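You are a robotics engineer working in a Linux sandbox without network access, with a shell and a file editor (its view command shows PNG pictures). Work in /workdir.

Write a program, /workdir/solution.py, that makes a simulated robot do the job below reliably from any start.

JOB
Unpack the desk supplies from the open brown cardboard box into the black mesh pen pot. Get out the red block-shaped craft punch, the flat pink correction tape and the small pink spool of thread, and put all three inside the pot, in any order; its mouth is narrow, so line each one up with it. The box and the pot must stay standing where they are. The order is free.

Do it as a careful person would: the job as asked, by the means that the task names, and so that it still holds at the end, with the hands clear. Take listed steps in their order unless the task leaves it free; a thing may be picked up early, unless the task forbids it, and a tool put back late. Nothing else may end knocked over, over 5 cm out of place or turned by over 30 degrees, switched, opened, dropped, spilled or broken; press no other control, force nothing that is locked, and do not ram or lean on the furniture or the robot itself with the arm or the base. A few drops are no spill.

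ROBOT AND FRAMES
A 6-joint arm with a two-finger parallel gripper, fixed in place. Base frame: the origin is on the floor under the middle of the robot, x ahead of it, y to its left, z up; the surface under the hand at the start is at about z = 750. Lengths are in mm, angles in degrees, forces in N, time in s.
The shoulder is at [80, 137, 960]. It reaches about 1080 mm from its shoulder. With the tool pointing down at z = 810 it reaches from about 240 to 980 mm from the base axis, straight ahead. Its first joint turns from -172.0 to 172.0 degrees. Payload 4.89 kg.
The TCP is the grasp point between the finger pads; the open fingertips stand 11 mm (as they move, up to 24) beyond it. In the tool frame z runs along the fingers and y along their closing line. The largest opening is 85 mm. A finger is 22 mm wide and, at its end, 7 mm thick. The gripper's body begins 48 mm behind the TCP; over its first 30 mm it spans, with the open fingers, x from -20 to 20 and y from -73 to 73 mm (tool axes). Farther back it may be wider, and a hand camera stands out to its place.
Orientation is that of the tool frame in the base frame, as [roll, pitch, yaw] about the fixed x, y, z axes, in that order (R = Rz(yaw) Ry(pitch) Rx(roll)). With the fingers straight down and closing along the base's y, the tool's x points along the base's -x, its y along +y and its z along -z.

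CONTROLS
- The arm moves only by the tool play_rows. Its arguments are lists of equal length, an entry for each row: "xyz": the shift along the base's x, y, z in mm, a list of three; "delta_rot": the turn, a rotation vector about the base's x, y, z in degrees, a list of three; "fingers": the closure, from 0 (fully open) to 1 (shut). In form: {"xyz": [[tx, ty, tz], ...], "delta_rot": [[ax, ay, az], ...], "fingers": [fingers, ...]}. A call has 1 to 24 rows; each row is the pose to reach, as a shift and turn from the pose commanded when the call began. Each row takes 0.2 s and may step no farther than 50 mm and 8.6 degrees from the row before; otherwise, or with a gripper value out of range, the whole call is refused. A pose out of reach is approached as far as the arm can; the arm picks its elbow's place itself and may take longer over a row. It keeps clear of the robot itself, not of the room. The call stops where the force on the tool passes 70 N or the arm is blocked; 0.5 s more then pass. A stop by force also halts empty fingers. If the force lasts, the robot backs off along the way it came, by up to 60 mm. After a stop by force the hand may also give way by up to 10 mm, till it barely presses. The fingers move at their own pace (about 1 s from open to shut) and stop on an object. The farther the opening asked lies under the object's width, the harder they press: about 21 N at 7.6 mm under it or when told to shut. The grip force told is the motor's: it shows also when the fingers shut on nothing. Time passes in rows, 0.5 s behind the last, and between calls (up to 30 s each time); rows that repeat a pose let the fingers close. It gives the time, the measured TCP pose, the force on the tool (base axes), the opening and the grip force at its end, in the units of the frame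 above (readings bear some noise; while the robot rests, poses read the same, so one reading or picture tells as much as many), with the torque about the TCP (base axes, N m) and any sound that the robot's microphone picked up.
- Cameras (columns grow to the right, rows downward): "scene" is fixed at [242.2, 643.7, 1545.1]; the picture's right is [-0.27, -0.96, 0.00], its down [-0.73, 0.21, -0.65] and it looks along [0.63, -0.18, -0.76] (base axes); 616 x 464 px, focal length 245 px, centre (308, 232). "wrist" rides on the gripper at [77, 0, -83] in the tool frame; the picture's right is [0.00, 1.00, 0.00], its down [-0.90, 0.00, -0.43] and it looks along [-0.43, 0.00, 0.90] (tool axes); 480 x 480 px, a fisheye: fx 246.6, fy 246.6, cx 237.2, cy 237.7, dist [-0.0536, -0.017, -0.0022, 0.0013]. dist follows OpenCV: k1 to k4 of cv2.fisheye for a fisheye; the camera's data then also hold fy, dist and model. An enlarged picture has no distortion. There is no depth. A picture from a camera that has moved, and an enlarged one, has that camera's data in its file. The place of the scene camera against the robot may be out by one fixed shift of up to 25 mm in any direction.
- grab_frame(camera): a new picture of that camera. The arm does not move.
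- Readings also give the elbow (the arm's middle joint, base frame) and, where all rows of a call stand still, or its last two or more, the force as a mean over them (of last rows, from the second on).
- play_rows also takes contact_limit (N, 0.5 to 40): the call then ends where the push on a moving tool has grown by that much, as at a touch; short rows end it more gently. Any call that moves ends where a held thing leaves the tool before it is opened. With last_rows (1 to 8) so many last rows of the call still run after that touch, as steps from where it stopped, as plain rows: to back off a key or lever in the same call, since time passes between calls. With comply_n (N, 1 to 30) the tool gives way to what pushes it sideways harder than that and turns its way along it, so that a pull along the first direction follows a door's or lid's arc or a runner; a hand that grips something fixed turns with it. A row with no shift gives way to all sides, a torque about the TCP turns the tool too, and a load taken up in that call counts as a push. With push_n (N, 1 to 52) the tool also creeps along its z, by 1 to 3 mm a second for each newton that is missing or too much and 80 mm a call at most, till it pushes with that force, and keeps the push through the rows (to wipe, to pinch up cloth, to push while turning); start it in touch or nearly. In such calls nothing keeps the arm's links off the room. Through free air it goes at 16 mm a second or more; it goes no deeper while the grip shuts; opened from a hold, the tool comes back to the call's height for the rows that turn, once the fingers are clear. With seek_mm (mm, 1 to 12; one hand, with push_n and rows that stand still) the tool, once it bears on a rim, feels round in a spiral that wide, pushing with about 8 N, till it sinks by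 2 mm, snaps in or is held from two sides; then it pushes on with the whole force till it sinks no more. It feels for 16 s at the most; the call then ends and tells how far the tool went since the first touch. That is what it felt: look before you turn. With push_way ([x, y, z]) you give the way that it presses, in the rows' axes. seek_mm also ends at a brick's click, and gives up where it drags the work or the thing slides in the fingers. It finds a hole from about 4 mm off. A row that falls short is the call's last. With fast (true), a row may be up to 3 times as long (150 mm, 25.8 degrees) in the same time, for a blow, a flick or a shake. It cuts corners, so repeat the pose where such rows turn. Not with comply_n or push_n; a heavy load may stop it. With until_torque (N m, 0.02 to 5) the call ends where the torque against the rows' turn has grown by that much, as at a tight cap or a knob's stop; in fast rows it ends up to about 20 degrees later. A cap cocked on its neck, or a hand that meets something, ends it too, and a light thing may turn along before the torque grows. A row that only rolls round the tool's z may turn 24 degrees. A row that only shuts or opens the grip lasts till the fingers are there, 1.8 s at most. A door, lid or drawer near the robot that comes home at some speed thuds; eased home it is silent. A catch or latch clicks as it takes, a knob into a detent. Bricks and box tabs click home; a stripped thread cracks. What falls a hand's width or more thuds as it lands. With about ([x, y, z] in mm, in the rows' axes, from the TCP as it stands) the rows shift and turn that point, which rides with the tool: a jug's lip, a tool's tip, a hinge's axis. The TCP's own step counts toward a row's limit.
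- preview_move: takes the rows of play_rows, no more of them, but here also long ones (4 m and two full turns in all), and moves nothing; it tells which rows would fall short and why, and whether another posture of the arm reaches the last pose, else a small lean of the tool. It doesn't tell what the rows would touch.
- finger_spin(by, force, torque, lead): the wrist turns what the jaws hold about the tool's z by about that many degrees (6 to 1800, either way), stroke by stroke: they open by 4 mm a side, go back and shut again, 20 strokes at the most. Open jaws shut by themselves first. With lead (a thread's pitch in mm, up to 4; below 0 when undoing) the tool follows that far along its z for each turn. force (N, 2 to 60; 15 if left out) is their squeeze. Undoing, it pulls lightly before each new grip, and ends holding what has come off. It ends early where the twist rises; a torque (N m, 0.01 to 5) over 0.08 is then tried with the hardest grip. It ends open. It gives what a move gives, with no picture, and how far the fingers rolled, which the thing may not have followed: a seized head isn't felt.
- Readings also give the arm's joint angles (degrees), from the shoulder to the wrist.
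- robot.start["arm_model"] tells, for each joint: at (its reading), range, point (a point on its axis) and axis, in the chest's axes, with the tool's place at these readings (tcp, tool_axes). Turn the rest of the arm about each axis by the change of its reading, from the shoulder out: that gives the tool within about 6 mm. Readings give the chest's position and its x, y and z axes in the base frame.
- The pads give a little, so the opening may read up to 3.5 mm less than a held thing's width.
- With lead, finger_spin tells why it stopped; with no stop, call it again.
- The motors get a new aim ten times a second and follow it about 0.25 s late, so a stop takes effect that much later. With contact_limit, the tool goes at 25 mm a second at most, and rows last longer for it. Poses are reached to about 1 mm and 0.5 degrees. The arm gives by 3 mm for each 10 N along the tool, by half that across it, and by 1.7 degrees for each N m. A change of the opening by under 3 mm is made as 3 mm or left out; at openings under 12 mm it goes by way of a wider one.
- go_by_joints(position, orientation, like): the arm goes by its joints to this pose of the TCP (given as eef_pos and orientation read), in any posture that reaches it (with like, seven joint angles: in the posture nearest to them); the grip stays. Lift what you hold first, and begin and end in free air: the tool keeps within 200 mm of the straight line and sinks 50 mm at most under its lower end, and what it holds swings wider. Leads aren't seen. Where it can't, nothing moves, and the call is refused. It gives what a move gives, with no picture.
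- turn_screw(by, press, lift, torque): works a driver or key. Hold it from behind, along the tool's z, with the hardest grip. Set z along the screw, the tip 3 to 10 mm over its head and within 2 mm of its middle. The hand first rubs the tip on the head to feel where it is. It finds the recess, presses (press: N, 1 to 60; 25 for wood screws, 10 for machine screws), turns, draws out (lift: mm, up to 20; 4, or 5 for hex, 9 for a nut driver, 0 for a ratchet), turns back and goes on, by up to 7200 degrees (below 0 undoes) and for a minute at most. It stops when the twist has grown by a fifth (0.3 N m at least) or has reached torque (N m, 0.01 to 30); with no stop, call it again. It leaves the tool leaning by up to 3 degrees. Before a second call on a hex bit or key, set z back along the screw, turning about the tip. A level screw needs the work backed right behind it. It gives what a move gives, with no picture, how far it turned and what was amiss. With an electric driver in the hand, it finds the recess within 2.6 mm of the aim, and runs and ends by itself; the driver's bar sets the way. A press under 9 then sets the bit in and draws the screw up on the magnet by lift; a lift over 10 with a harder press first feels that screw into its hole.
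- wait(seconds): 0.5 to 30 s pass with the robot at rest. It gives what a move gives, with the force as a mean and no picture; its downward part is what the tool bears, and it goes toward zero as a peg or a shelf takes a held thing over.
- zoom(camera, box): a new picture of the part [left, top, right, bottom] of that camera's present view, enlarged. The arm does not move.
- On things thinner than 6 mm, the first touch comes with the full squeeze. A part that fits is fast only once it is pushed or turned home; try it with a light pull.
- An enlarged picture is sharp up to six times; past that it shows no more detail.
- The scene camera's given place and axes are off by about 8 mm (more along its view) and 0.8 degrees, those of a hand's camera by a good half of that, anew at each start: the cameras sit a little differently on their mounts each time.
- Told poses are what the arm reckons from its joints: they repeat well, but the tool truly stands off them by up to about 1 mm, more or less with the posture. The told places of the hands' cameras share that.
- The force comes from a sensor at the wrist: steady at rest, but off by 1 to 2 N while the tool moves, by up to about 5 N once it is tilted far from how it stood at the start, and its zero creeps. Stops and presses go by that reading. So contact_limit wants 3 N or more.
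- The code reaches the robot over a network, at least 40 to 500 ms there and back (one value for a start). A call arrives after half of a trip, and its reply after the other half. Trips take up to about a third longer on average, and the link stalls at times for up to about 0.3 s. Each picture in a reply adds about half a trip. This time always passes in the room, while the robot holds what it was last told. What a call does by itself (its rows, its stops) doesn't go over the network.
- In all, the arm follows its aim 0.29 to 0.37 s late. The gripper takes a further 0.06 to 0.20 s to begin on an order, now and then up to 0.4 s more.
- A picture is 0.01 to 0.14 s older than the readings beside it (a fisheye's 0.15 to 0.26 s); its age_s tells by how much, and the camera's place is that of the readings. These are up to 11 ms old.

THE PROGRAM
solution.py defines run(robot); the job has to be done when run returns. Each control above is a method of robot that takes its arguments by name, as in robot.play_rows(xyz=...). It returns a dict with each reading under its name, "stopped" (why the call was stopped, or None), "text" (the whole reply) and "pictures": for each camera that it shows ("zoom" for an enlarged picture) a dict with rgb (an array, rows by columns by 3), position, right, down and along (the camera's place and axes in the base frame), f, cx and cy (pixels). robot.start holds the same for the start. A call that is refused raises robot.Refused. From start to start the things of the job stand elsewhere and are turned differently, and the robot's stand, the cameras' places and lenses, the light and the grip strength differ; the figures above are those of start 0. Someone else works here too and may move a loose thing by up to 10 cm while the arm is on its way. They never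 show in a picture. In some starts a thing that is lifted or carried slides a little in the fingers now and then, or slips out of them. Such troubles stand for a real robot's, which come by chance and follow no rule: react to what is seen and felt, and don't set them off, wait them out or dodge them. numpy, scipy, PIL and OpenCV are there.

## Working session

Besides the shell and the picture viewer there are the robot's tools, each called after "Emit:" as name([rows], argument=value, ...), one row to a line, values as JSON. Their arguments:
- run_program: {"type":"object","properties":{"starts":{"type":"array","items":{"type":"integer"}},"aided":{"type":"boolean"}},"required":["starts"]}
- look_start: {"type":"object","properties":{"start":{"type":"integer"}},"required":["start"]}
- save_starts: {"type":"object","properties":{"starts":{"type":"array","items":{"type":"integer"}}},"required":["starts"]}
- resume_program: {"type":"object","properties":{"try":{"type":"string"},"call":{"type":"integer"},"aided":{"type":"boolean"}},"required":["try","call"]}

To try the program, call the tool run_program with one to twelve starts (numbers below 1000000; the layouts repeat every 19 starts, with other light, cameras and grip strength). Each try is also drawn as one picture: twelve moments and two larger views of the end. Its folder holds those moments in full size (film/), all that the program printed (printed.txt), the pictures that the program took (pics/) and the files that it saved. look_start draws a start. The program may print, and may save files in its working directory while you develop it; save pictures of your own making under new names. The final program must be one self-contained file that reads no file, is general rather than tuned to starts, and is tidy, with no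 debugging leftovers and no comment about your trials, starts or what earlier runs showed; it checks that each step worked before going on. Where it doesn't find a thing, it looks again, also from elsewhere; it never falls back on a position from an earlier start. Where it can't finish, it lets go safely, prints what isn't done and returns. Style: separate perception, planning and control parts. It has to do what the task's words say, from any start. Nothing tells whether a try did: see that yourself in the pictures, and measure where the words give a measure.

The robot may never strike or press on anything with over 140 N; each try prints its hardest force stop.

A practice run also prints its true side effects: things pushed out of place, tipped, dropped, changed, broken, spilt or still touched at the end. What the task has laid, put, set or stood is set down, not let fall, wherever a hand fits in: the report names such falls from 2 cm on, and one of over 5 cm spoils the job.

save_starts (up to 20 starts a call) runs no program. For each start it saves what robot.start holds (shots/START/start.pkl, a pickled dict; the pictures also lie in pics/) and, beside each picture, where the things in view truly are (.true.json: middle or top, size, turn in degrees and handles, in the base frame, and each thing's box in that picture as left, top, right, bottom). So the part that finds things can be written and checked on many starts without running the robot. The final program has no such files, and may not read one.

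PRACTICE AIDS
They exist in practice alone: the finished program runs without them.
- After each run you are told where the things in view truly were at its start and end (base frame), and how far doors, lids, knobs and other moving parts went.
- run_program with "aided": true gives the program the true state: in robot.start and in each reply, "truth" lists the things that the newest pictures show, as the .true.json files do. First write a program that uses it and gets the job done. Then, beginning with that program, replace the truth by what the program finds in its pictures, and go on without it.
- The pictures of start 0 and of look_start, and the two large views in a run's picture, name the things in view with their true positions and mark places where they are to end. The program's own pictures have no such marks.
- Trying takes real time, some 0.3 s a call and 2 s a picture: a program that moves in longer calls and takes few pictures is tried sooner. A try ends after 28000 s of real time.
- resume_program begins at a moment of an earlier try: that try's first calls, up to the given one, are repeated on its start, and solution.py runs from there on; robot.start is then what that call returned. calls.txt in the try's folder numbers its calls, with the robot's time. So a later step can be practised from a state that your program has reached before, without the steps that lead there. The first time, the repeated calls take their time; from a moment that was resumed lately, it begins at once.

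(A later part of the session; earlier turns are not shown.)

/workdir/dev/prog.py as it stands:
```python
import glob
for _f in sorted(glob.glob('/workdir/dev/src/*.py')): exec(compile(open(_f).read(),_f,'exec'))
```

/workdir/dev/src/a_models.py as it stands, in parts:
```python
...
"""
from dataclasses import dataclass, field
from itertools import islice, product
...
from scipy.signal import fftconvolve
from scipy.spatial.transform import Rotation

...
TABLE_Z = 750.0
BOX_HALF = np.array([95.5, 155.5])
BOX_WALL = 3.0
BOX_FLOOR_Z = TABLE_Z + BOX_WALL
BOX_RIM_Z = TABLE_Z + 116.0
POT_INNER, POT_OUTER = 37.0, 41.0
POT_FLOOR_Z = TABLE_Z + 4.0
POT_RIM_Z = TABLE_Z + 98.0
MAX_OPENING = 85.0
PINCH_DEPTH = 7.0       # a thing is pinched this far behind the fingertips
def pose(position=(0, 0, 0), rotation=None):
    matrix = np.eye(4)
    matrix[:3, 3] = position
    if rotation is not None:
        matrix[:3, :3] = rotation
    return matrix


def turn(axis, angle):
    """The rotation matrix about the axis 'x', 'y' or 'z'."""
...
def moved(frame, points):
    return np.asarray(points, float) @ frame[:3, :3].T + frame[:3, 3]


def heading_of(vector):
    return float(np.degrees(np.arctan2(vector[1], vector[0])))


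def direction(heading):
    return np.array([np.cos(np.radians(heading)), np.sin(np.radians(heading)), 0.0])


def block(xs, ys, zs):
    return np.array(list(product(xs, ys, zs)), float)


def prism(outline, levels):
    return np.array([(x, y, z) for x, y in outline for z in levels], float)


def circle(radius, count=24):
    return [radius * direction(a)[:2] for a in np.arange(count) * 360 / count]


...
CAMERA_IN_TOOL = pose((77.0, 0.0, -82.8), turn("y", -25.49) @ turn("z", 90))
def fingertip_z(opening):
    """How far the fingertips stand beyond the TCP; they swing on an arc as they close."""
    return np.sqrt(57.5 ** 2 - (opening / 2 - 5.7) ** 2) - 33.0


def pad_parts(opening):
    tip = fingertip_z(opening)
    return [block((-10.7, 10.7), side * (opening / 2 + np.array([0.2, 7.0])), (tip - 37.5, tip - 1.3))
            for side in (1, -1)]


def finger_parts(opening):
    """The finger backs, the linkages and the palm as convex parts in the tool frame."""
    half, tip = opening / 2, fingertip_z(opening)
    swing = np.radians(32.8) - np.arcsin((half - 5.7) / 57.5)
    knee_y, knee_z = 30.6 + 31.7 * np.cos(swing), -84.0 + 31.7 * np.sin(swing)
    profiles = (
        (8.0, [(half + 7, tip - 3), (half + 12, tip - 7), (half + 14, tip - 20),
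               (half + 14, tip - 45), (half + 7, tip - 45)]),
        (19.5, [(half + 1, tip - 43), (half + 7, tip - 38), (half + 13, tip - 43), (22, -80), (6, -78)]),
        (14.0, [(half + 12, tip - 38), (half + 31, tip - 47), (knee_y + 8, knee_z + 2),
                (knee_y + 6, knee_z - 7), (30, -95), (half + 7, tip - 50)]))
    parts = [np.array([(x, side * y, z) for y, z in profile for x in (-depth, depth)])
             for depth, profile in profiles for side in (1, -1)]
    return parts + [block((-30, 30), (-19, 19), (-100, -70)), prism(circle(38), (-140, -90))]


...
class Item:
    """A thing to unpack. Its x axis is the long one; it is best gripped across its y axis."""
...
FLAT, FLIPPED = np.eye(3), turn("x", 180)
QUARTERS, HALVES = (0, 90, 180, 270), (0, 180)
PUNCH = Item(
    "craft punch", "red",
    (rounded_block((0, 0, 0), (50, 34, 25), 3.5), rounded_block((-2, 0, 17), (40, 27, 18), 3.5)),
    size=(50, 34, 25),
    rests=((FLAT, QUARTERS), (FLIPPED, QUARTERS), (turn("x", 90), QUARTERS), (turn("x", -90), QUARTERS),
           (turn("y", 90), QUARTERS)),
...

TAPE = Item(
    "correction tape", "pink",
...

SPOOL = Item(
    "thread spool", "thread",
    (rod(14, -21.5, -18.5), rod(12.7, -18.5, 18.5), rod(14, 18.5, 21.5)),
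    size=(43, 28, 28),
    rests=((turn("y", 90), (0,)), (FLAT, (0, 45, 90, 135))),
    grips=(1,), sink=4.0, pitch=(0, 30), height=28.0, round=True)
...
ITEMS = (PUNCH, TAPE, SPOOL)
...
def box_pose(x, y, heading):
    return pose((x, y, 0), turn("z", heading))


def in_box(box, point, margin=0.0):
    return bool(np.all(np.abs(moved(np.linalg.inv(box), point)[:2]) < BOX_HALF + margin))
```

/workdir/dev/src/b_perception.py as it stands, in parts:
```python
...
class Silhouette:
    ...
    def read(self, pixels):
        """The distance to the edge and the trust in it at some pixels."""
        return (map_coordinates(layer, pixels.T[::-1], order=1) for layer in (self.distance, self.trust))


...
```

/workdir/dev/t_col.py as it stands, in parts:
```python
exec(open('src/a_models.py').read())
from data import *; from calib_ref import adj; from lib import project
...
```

View /tmp/a.png

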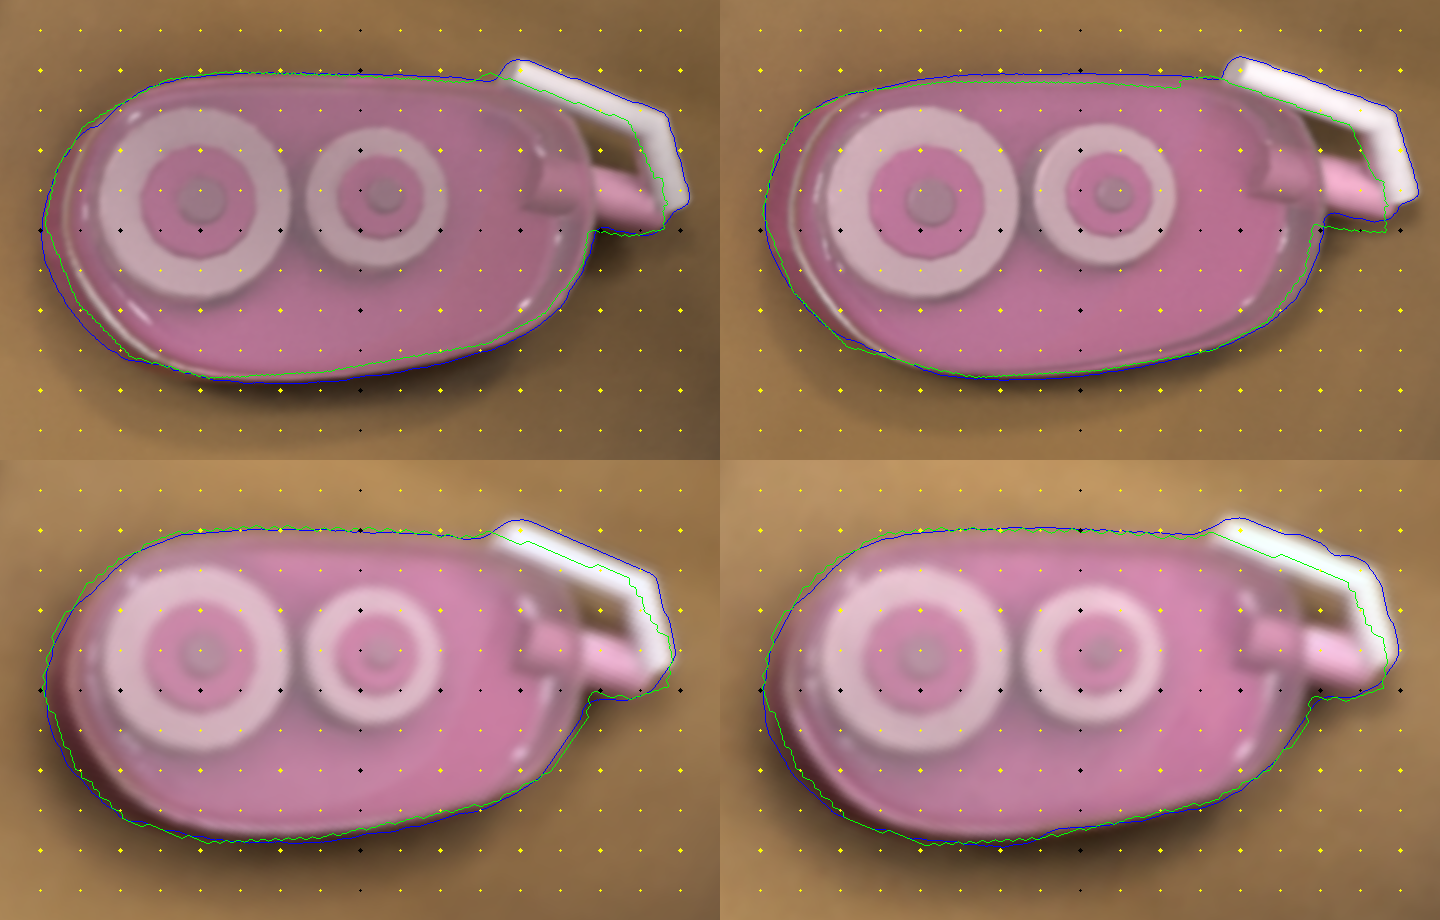

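```bash
cd /workdir/dev && python3 - <<'EOF'
p='src/a_models.py'; s=open(p).read()
a=s.index('TAPE = Item('); b=s.index('SPOOL = Item(')
s=s[:a]+'''TAPE_OUTLINE = np.array([(-37, 2), (-35.7, 8.5), (-32, 14), (-26, 17.2), (-19, 18.3), (-1, 18.3), (13, 17.3),
                         (21, 15), (25, 9.5), (26.3, 2), (25, -5), (20.5, -11), (13, -15), (-1, -17.4),
                         (-16, -17.6), (-26, -14.7), (-33.5, -8)])
TAPE = Item(
    "correction tape", "pink",
    (np.vstack([prism(TAPE_OUTLINE, (-5, 5)), prism(0.94 * TAPE_OUTLINE, (-7, 7))]),
     prism([(21, 9), (36.5, 6), (35, 0.5), (21, 3)], (-3, 3)),
     prism([(17, 20), (34, 14), (37.3, 3.5), (15, 12)], (0, 4.5))),
    size=(74, 35.5, 14),
    rests=((FLAT, HALVES), (FLIPPED, HALVES), (turn("x", 90), HALVES), (turn("x", -90), HALVES)),
    grips=(1, 2), sink=4.0, pitch=(32, 6), height=14.0)

'''+s[b:]
s=s.replace("from dataclasses import dataclass, field","from dataclasses import dataclass, field, replace\nfrom functools import lru_cache")
s=s.replace("from scipy.spatial.transform import Rotation","from scipy.spatial import ConvexHull\nfrom scipy.spatial.transform import Rotation")
s=s.replace('''    return parts + [block((-30, 30), (-19, 19), (-100, -70)), prism(circle(38), (-140, -90))]
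''','''    return parts + [block((-30, 30), (-19, 19), (-100, -70)), prism(circle(38, 12), (-140, -90))]


# The camera, its stalk, the block opposite to it and the last link of the wrist.
WRIST_PARTS = [block((63, 103), (-15, 15), (-116, -76)), block((37, 70), (-12, 12), (-125, -95)),
               block((-62, -40), (-25, 25), (-118, -78)), prism(circle(45, 12), (-300, -135))]
''')
open(p,'w').write(s)
EOF
cat > src/c_planning.py <<'EOF'


# ======================================================================================
# Planning
# ======================================================================================

TRAVEL_Z = BOX_RIM_Z + 70.0     # at this height of the TCP, a held thing clears the box and the pot
FLOOR_GAP = 2.0                 # between the fingertips and what a thing rests on
LEAST_GAP, EASY_GAP = 4.0, 10.0  # between the hand and anything else
PICK_TILTS = (-20, -10, 0, 10, 18, 25, 32, 39, 45)
PLACE_TILTS = np.arange(-22.0, 15.0)


def aim(heading, tilt):
    return turn("z", heading) @ turn("x", 180) @ turn("y", tilt)


@dataclass(frozen=True, eq=False)
class Stance:
    """A pose of the tool. Its camera is on the side heading; a tilt swings the fingers toward that side."""
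    position: np.ndarray
    heading: float
    tilt: float = 0.0

    @classmethod
    def of(cls, frame):
        heading = heading_of(frame[:, 1]) + 90
        tilt = np.degrees(np.arctan2(frame[:3, 2] @ direction(heading), -frame[2, 2]))
        return cls(frame[:3, 3].copy(), heading, float(tilt)).unwound()

    @classmethod
    def placing(cls, in_tool, point, heading, tilt):
        """The stance that brings a point of the tool frame to a point of the room."""
        return cls(np.asarray(point, float) - aim(heading, tilt) @ in_tool, heading, tilt).unwound()

    @property
    def frame(self):
        return pose(self.position, aim(self.heading, self.tilt))

    def shifted(self, shift):
        return replace(self, position=self.position + shift)

    def at_height(self, z):
        return self.shifted((0, 0, z - self.position[2]))

    def toward(self, other, share):
        return Stance(*(a + (b - a) * share for a, b in
                        ((self.position, other.position), (self.heading, other.heading), (self.tilt, other.tilt))))

    def wrist(self):
        """The centre of the arm's wrist and the angle of its first joint."""
        centre = self.position - 242.0 * aim(self.heading, self.tilt)[:, 2]
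        reach = centre[:2] - (60.0, 0.0)
        return centre, heading_of(reach) - np.degrees(np.arcsin(min(1.0, 130.0 / np.linalg.norm(reach))))

    def unwound(self):
        """The same pose with its heading counted so that turning to it never passes the last joint's stop."""
        stop = self.wrist()[1]
        return replace(self, heading=stop + (self.heading - stop) % 360)

    def reachable(self):
        centre, stop = self.wrist()
        return 10 < self.heading - stop < 350 and 300 < np.hypot(centre[0] - 60, centre[1]) < 880

    def link_centres(self):
        """Points within the arm's links next to the wrist, which are about 50 mm in radius."""
        centre, first_joint = self.wrist()
        level = direction(first_joint + 90)
        back = np.cross(level, aim(self.heading, self.tilt)[:, 2])
        back /= np.linalg.norm(back)
        return np.array([centre + a * back - b * level for a, b in ((50, 0), (100, 0), (100, 60), (100, 130))])


def wire_points(parts, spacing=7.0):
    """Points along the edges of convex parts."""
    points = []
    for part in parts:
        hull = ConvexHull(part)
        for face, others in enumerate(hull.neighbors):
            for k, other in enumerate(others):
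                if other > face and hull.equations[face, :3] @ hull.equations[other, :3] < 0.999:
                    a, b = part[np.delete(hull.simplices[face], k)]
                    points.append(np.linspace(a, b, int(np.linalg.norm(b - a) / spacing) + 2))
    return np.unique(np.vstack(points).round(1), axis=0)


@lru_cache(maxsize=None)
def hand_points(opening):
    """The hand's surface in the tool frame, at an opening in whole millimetres."""
    return wire_points(pad_parts(opening) + finger_parts(opening) + WRIST_PARTS)


def rectangle_gap(xy, half):
    """The signed distance of points from a rectangle round the origin."""
    beyond = np.abs(xy) - half
    return np.linalg.norm(np.maximum(beyond, 0), axis=1) + np.minimum(beyond.max(axis=1), 0)


def column_gap(beside, above):
    """The least distance of points from an upright column, by how far they lie beside and above it."""
    return np.min(np.where((beside > 0) & (above > 0), np.hypot(beside, above), np.maximum(beside, above)))


@dataclass
class Scene:
    """What is known of the table. All obstacles are upright columns, so a clear pose is also clear from above."""
    box: np.ndarray = None
    pot: np.ndarray = None
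    loose: dict = field(default_factory=dict)       # the poses of the items that are still to be packed
    packed: list = field(default_factory=list)

    def floor_at(self, point):
        return BOX_FLOOR_Z if in_box(self.box, point) else TABLE_Z

    def box_gap(self, points):
        local = moved(np.linalg.inv(self.box), points)
        beside = np.abs(rectangle_gap(local[:, :2], BOX_HALF - BOX_WALL / 2)) - BOX_WALL / 2
        return column_gap(beside, points[:, 2] - BOX_RIM_Z)

    def pot_gap(self, points):
        return column_gap(np.linalg.norm(points[:, :2] - self.pot, axis=1) - POT_OUTER, points[:, 2] - POT_RIM_Z)

    def neighbour_gap(self, points, item):
        gaps = [np.inf]
        for other, place in self.loose.items():
            if other is not item:
                body = moved(place, other.points)
                middle, size, angle = cv2.minAreaRect(body[:, :2].astype(np.float32))
                local = (points[:, :2] - middle) @ turn("z", angle)[:2, :2]
                gaps.append(column_gap(rectangle_gap(local, np.array(size) / 2), points[:, 2] - body[:, 2].max()))
        return min(gaps)

    def hand_gap(self, stance, opening, item):
        """How far the hand and the wrist keep from all but the item, up to EASY_GAP."""
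        if not stance.reachable():
            return -np.inf
        points, links = moved(stance.frame, hand_points(round(opening))), stance.link_centres()
        points = points[points[:, 2] < BOX_RIM_Z + EASY_GAP]
        if not len(points):
            return EASY_GAP
        return min(EASY_GAP, self.box_gap(points), self.pot_gap(points), self.neighbour_gap(points, item) + 2,
                   self.box_gap(links) - 50, self.pot_gap(links) - 50)


@dataclass
class Grasp:
    stance: Stance
    opening: float
    width: float
    cost: float


def grasp_at(scene, item, middle, width, heading, tilt, near):
    """The grasp that pinches the item at middle, costed by its room; None where the hand does not fit."""
    opening, tip = min(width + 14, MAX_OPENING), fingertip_z(width)
    corner = 11 * abs(np.sin(np.radians(tilt)))
    tips_z = max(middle[2] - item.sink, scene.floor_at(middle) + FLOOR_GAP + corner)
    pinch = (*middle[:2], tips_z + PINCH_DEPTH * np.cos(np.radians(tilt)))
    stance = Stance.placing(np.array([0, 0, tip - PINCH_DEPTH]), pinch, heading, tilt)
    gap = scene.hand_gap(stance, opening, item)
    if gap < LEAST_GAP:
        return None
    change = 0.0 if near is None else (abs(stance.heading - near.heading) + abs(tilt - near.tilt)) / 3
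    return Grasp(stance, opening, width, 0.4 * (EASY_GAP - gap) + change)


def place_tilt(item, in_tool):
    """The tool's tilt that gives a held item its best slope in the pot's mouth, and what that costs."""
    angle = np.radians(PLACE_TILTS)
    long_axis = in_tool[:3, 0]
    slope = np.degrees(np.arcsin(np.clip(long_axis[2] * np.cos(angle) - long_axis[0] * np.sin(angle), -1, 1)))
    wanted, leeway = item.pitch
    costs = ((np.abs(slope) - wanted) / leeway) ** 2 + (PLACE_TILTS / 25) ** 2 + 2.0 * (slope * wanted < 0)
    return float(PLACE_TILTS[np.argmin(costs)]), float(costs.min())


def plan_grasp(scene, item, place, near=None):
    """The best grasp with which the item can go into the pot, or None."""
    level = [axis for axis in item.grips if abs(place[2, axis]) < 0.3]
    if item.round and abs(place[2, 0]) > 0.7:
        axis, headings = 1, np.arange(0, 360, 15) + heading_of(scene.box[:, 0])
    elif item.round or level:
        axis = level[0] if level else 1
        headings = heading_of(np.cross(place[:3, axis], (0, 0, 1))) + np.array([0, 180])
    else:
        return None
    grasps = []
    for heading, tilt in product(headings, PICK_TILTS):
        _, cost = place_tilt(item, pose(rotation=aim(heading, tilt).T @ place[:3, :3]))
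        grasp = cost < 6 and grasp_at(scene, item, place[:3, 3], item.size[axis], heading, tilt, near)
        if grasp:
            grasps.append(replace(grasp, cost=grasp.cost + cost + abs(tilt - 10) / 60))
    return min(grasps, key=lambda grasp: grasp.cost, default=None)


def loose_grasps(scene, item, place, near=None):
    """Grasps from any side that are good enough to shift the item, the best first."""
    body, grasps = moved(place, item.points), []
    for heading in heading_of(place[:, 1]) + np.arange(0, 360, 10):
        local = body @ turn("z", heading)
        low, high = local[:, 1].min(), local[:, 1].max()
        if high - low > MAX_OPENING - 7:
            continue
        touches = [local[np.abs(local[:, 1] - side) < 1.0, 0].mean() for side in (low, high)]
        middle = turn("z", heading) @ (np.mean(touches), (low + high) / 2, place[2, 3])
        cost = abs(touches[0] - touches[1]) / 8 + (high - low) / 40
        for tilt in PICK_TILTS:
            grasp = grasp_at(scene, item, middle, high - low, heading, tilt, near)
            if grasp:
                grasps.append(replace(grasp, cost=grasp.cost + cost + abs(tilt - 10) / 30))
    return sorted(grasps, key=lambda grasp: grasp.cost)


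def free_places(scene, item, place):
    """Poses in the box at which the item is easy to grasp, as (turn, pose), the best first."""
    options = []
    for x, y, angle in product((0, -20, 20, -40, 40), range(-90, 91, 30), (0, -30, 30, -60, 60, 90, -90)):
        height = place[2, 3] - scene.floor_at(place[:3, 3]) + BOX_FLOOR_Z
        target = pose(moved(scene.box, (x, y, height)), turn("z", angle) @ place[:3, :3])
        if angle and item.round and abs(place[2, 0]) > 0.7:
            continue
        if scene.neighbour_gap(moved(target, item.points), item) > 12:
            grasp = plan_grasp(scene, item, target)
            way = np.linalg.norm(target[:2, 3] - place[:2, 3]) / 200 + abs(angle) / 90 + abs(x) / 40
            options.append((way + (grasp.cost if grasp else 20), angle, target))
    return [option[1:] for option in sorted(options, key=lambda option: option[0])]


def plan_shift(scene, item, place, grasp, targets):
    """Where to set the item down with this grasp and how high to lift it on the way, or None."""
    body = moved(np.linalg.inv(grasp.stance.frame) @ place, item.points)
    for angle, target in targets:
        frame = target @ np.linalg.inv(place) @ grasp.stance.frame
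        end = Stance(frame[:3, 3], grasp.stance.heading + angle, grasp.stance.tilt)
        if scene.hand_gap(end, grasp.opening, item) < LEAST_GAP + 2:
            continue
        for lift in (12.0, 55.0, TRAVEL_Z - grasp.stance.position[2]):
            way = [grasp.stance.toward(end, s).shifted((0, 0, lift)) for s in np.linspace(0.05, 1, 20)]
            carried = np.vstack([moved(stance.frame, body) for stance in way])
            if (min(scene.hand_gap(stance, grasp.width, item) for stance in way) >= LEAST_GAP
                    and min(scene.box_gap(carried), scene.pot_gap(carried), scene.neighbour_gap(carried, item)) > 0):
                return end, lift
    return None


@dataclass
class Insertion:
    stance: Stance          # where the item is let go
    entry_z: float          # the TCP's height at which the item is about to enter
    inside_z: float         # and at which it is well within the mouth
    opening: float


def plan_insertion(scene, item, in_tool, width):
    """Lines the held item up with the pot's mouth and lowers it as far as the fingers fit; or None."""
    tilt, _ = place_tilt(item, in_tool)
    opening = max(width + 4.5, min(width + 8, 36.0))
    pile_z = POT_FLOOR_Z + sum(other.height for other in scene.packed)
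    for heading in (270, 90, 180):
        frame = pose(rotation=aim(heading, tilt))
        body, hand = moved(frame @ in_tool, item.points), moved(frame, hand_points(round(opening)))
        tips = hand[hand[:, 2] < hand[:, 2].min() + 15]
        middle = np.array(cv2.minEnclosingCircle(np.vstack([body, tips])[:, :2].astype(np.float32))[0])
        too_wide = np.linalg.norm(hand[:, :2] - middle, axis=1) > POT_INNER - 1.5
        z = max(POT_RIM_Z + 1.5 - hand[too_wide, 2].min(), pile_z + 1.0 - body[:, 2].min())
        stance = Stance(np.array([*(scene.pot - middle), z]), heading, tilt).unwound()
        if stance.reachable() and scene.box_gap(moved(stance.frame, hand_points(round(opening)))) > EASY_GAP:
            entry_z = POT_RIM_Z + 6 - min(body[:, 2].min(), tips[:, 2].min())
            return Insertion(stance, entry_z, max(z, POT_RIM_Z - 12 - (frame @ in_tool)[2, 3]), opening)
    return None


def viewpoint(camera_position, heading=180.0, tilt=0.0):
    return Stance.placing(CAMERA_IN_TOOL[:3, 3], camera_position, heading, tilt)
EOF
cat > t_plan.py <<'EOF'
from prog import *
import time,sys
rng=np.random.default_rng(int(sys.argv[1]) if len(sys.argv)>1 else 0)
def initial(bx,by):
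    return {PUNCH:pose((bx,by,765.5)),TAPE:pose((bx,by-91,760),turn('z',-67)),SPOOL:pose((bx,by+85,774.5),turn('y',90))}
if __name__=='__main__':
  sc=Scene(box_pose(640,200,0),np.array([730.,-64]),initial(640,200))
  print(len(hand_points(48)))
  for it in ITEMS:
    t0=time.time(); g=plan_grasp(sc,it,sc.loose[it]); print(it.name,g,time.time()-t0)
    i=plan_insertion(sc,it,np.linalg.inv(g.stance.frame)@sc.loose[it],g.width); print('   ',i)
    del sc.loose[it]; sc.packed.append(it)
  from collections import Counter
  C=Counter()
  for n in range(150):
    bx,by=rng.choice([590,640,690]),rng.choice([150,200,250])
    sc=Scene(box_pose(bx,by,0),np.array([bx+90.,by-264]),initial(bx,by))
    k=n%3; it=ITEMS[k]
    for o in ITEMS[:k]: del sc.loose[o]
    while 1:
        p=sc.loose[it].copy(); p[:3,3]+=direction(rng.uniform(0,360))*rng.uniform(30,100)
        if rng.random()<.3:
            p[:3,:3]=turn('z',rng.uniform(0,360)); 
            if it is SPOOL: p[2,3]=767
        b=moved(p,it.points)
        if in_box(sc.box,p[:3,3]) and sc.box_gap(b)>1 and sc.neighbour_gap(b,it)>4: break
    sc.loose[it]=p; t0=time.time()
    g=plan_grasp(sc,it,p)
    if g: C[it.name,'direct']+=1; continue
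    G=loose_grasps(sc,it,p); r=None
    if G:
        F=free_places(sc,it,p)
        for g in G[:10]:
            r=plan_shift(sc,it,p,g,F)
            if r: break
    C[it.name,'shift' if r else 'FAIL']+=1
    print(it.name,(p[:2,3]-[bx,by]).round(),round(heading_of(p[:,0])),p[2,3],'wall',round(sc.box_gap(b)),len(G),*(['w',round(g.width),'h',round(g.stance.heading),'t',g.stance.tilt,'c',round(g.cost,1),'->',(r[0].position-g.stance.position).round(),round(r[0].heading-g.stance.heading),r[1]] if r else ['FAIL']),round(time.time()-t0,1))
  print(sorted(C.items()))
EOF
timeout 550 python3 t_plan.py
```

```text
1278
craft punch Grasp(stance=Stance(position=array([642.84413477, 200.        , 789.52354411]), heading=np.float64(180.0), tilt=10), opening=48, width=34, cost=0.1301777777777778) 0.015661239624023438
    Insertion(stance=Stance(position=array([730.        , -62.69177294, 834.78515746]), heading=np.float64(270.0), tilt=8.0), entry_z=np.float64(891.3508930053257), inside_z=np.float64(860.1081684884833), opening=38.5)
correction tape Grasp(stance=Stance(position=array([638.04117009, 113.61471408, 780.48575655]), heading=np.float64(293.0), tilt=18), opening=49.5, width=35.5, cost=0.43151111111111073) 0.035616397857666016
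    Insertion(stance=Stance(position=array([730.        , -69.68458843, 853.93040761]), heading=np.float64(270.0), tilt=-13.0), entry_z=np.float64(895.5121230646952), inside_z=np.float64(856.1417314283718), opening=40.0)
thread spool Grasp(stance=Stance(position=array([640.        , 273.05144883, 787.39829864]), heading=np.float64(90.0), tilt=45), opening=42, width=28, cost=1.9117333333333337) 0.21117639541625977
    Insertion(stance=Stance(position=array([730.        , -66.23114085, 845.73682918]), heading=np.float64(270.0), tilt=-18.0), entry_z=np.float64(892.7368291801324), inside_z=np.float64(852.501942097095), opening=36)
correction tape [ -49. -104.] -67 760.0 wall 15 2 w 71 h 223 t 45 c 6.3 -> [41. 48.  0.] 60 12.0 3.7
thread spool [ 59. 123.] -118 767.0 wall 4 0 FAIL 0.4
correction tape [-65. -58.] -67 760.0 wall 3 20 w 73 h 193 t 32 c 3.9 -> [43. 19.  0.] -60 12.0 3.9
craft punch [90.  8.] 0 765.5 wall 9 0 FAIL 0.4
correction tape [ 58. -12.] -67 760.0 wall 8 9 w 66 h 353 t 10 c 5.6 -> [-58.  10.   0.] -30 12.0 3.8
correction tape [ 49. -69.] -67 760.0 wall 17 24 w 48 h 323 t 25 c 4.9 -> [-44.  11.   0.] -30 12.0 3.3
correction tape [-47. -41.] -67 760.0 wall 22 33 w 74 h 203 t 25 c 2.7 -> [26.  4.  0.] -60 12.0 3.6
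thread spool [ 36. 131.] 0 774.5 wall 7 0 FAIL 0.4
craft punch [55.  3.] -125 765.5 wall 10 39 w 56 h 345 t 18 c 3.0 -> [-54.  -2.   0.] -30 12.0 2.0
correction tape [ 53. -70.] -67 760.0 wall 14 18 w 48 h 323 t 32 c 5.2 -> [-46.  13.   0.] -30 12.0 3.4
correction tape [ -27. -104.] -67 760.0 wall 15 16 w 69 h 233 t 25 c 4.1 -> [25. 46.  0.] 30 12.0 3.3
thread spool [-44.  57.] -118 767.0 wall 26 49 w 43 h 152 t 18 c 1.3 -> [43.  1.  0.] -30 12.0 3.7
correction tape [-41. -90.] -67 760.0 wall 27 9 w 71 h 223 t 32 c 4.3 -> [19. 50.  0.] -90 55.0 3.2
craft punch [59. 39.] -69 765.5 wall 10 27 w 58 h 351 t 18 c 1.9 -> [-56. -36.   0.] -60 12.0 1.8
craft punch [-46.  89.] 0 765.5 wall 22 10 w 52 h 150 t 18 c 5.1 -> [ 44. -90.   0.] -30 55.0 1.2
correction tape [ 51. -30.] -67 760.0 wall 15 30 w 74 h 23 t 32 c 3.0 -> [-31.  -0.   0.] 30 12.0 2.2
craft punch [-83.  -2.] 0 765.5 wall 6 0 FAIL 0.2
correction tape [ -33. -107.] -67 760.0 wall 13 9 w 69 h 233 t 32 c 4.4 -> [30. 49.  0.] 30 12.0 2.0
correction tape [-66. -64.] -99 760.0 wall 9 12 w 74 h 171 t 10 c 3.1 -> [65.  2.  0.] -30 55.0 2.0
craft punch [-46.  84.] -176 765.5 wall 20 8 w 52 h 154 t 18 c 5.2 -> [ 45. -86.   0.] -30 55.0 1.1
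correction tape [ 48. -12.] -67 760.0 wall 19 34 w 74 h 23 t 25 c 2.8 -> [-47.  12.   0.] 30 12.0 2.0
thread spool [ 12. 153.] -103 767.0 wall 12 0 FAIL 0.1
correction tape [ 51. -60.] -67 760.0 wall 15 27 w 74 h 23 t 25 c 3.3 -> [-51.  30.   0.] 30 12.0 2.0
thread spool [34. 71.] 116 767.0 wall 37 40 w 43 h 26 t 18 c 1.3 -> [-32. -13.   0.] 30 12.0 2.8
craft punch [-88. -45.] 0 765.5 wall 11 0 FAIL 0.4
correction tape [-45. -99.] -67 760.0 wall 20 5 w 71 h 223 t 39 c 4.7 -> [38. 43.  0.] 60 12.0 3.6
correction tape [-62. -99.] 82 760.0 wall 10 0 FAIL 0.3
craft punch [-87. -17.] 0 765.5 wall 10 0 FAIL 0.4
craft punch [ 7. 35.] 0 765.5 wall 60 93 w 50 h 90 t 10 c 1.2 -> [ -7. -35.   0.] 0 12.0 1.2
correction tape [-41. -61.] 130 760.0 wall 19 24 w 74 h 220 t 32 c 3.0 -> [21. 31.  0.] 0 12.0 2.0
craft punch [-80.  39.] -45 765.5 wall 4 0 FAIL 0.2
correction tape [ -40. -126.] -67 760.0 wall 1 0 FAIL 0.2
thread spool [ -2. 126.] 156 767.0 wall 5 26 w 51 h 96 t 10 c 1.5 -> [  2. -66.   0.] 0 12.0 3.6
craft punch [-85. -39.] 0 765.5 wall 8 0 FAIL 0.3
craft punch [-64. -67.] 54 765.5 wall 1 19 w 58 h 174 t 10 c 1.7 -> [64. 67.  0.] 0 12.0 1.9
correction tape [ 60. -60.] -69 760.0 wall 8 4 w 73 h 11 t 32 c 4.0 -> [-40.  30.   0.] 30 12.0 2.0
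correction tape [ 61. -55.] -67 760.0 wall 5 5 w 73 h 13 t 39 c 5.2 -> [-21.  25.   0.] 30 12.0 2.0
craft punch [-91.  16.] 0 765.5 wall 14 0 FAIL 0.2
correction tape [  37. -122.] -100 760.0 wall 1 0 FAIL 0.2
correction tape [-57. -36.] 52 760.0 wall 5 24 w 69 h 172 t 32 c 4.3 -> [35. 37.  0.] 60 12.0 2.0
craft punch [42.  7.] -96 765.5 wall 31 53 w 50 h 354 t 18 c 1.5 -> [-22.  -5.   0.] -30 12.0 1.2
correction tape [-44. -81.] -67 760.0 wall 24 13 w 74 h 203 t 32 c 3.1 -> [38. 56.  0.] 60 12.0 2.2
craft punch [-86.  15.] -53 765.5 wall 1 0 FAIL 0.2
thread spool [ 76. 122.] 0 774.5 wall 2 0 FAIL 0.2
craft punch [-38.  42.] 106 765.5 wall 32 23 w 50 h 196 t 10 c 1.9 -> [ 38. -42.   0.] 0 12.0 1.4
correction tape [  60. -106.] -67 760.0 wall 6 0 FAIL 0.2
thread spool [-52. 124.] -25 767.0 wall 7 0 FAIL 0.2
craft punch [-86.  18.] 0 765.5 wall 9 0 FAIL 0.2
thread spool [ 44. 134.] 0 774.5 wall 4 0 FAIL 0.3
craft punch [-79.  18.] 0 765.5 wall 2 0 FAIL 0.2
craft punch [64. 63.] 89 765.5 wall 11 17 w 50 h 359 t 10 c 1.3 -> [-64. -63.   0.] 0 12.0 1.3
correction tape [-52. -81.] -67 760.0 wall 17 9 w 74 h 203 t 32 c 3.2 -> [46. 26.  0.] 60 12.0 3.5
thread spool [46. 28.] -112 767.0 wall 25 51 w 43 h 338 t 18 c 1.3 -> [-45.   4.   0.] -30 12.0 3.8
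thread spool [-75. 136.] 0 774.5 wall 3 0 FAIL 0.2
craft punch [-53. -27.] -63 765.5 wall 14 51 w 58 h 177 t 18 c 1.9 -> [33. 27.  0.] 0 12.0 1.2
correction tape [   7. -154.] -67 760.0 wall 4 0 FAIL 0.2
craft punch [-92. -10.] 0 765.5 wall 15 0 FAIL 0.3
correction tape [-36. -92.] -67 760.0 wall 27 12 w 71 h 223 t 25 c 4.0 -> [34. 34.  0.] 30 12.0 2.0
thread spool [-88.  69.] 171 767.0 wall 9 0 FAIL 0.2
correction tape [ -40. -104.] -67 760.0 wall 15 4 w 69 h 233 t 45 c 4.7 -> [36. 47.  0.] 30 12.0 2.2
correction tape [ -26. -110.] -67 760.0 wall 10 14 w 69 h 233 t 32 c 5.6 -> [23. 52.  0.] 30 12.0 2.4
thread spool [-72.  93.] 87 767.0 wall 5 0 FAIL 0.2
craft punch [-4. 34.] -161 765.5 wall 61 95 w 50 h 289 t 10 c 1.3 -> [  4. -34.   0.] 0 12.0 1.8
correction tape [ -32. -105.] -67 760.0 wall 15 10 w 69 h 233 t 32 c 4.3 -> [29. 47.  0.] 30 12.0 2.4
thread spool [-31. 110.] -172 767.0 wall 26 15 w 51 h 128 t 32 c 2.2 -> [ 11. -50.   0.] 0 12.0 2.5
[(('correction tape', 'FAIL'), 5), (('correction tape', 'direct'), 21), (('correction tape', 'shift'), 24), (('craft punch', 'FAIL'), 11), (('craft punch', 'direct'), 28), (('craft punch', 'shift'), 11), (('thread spool', 'FAIL'), 9), (('thread spool', 'direct'), 36), (('thread spool', 'shift'), 5)]
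```

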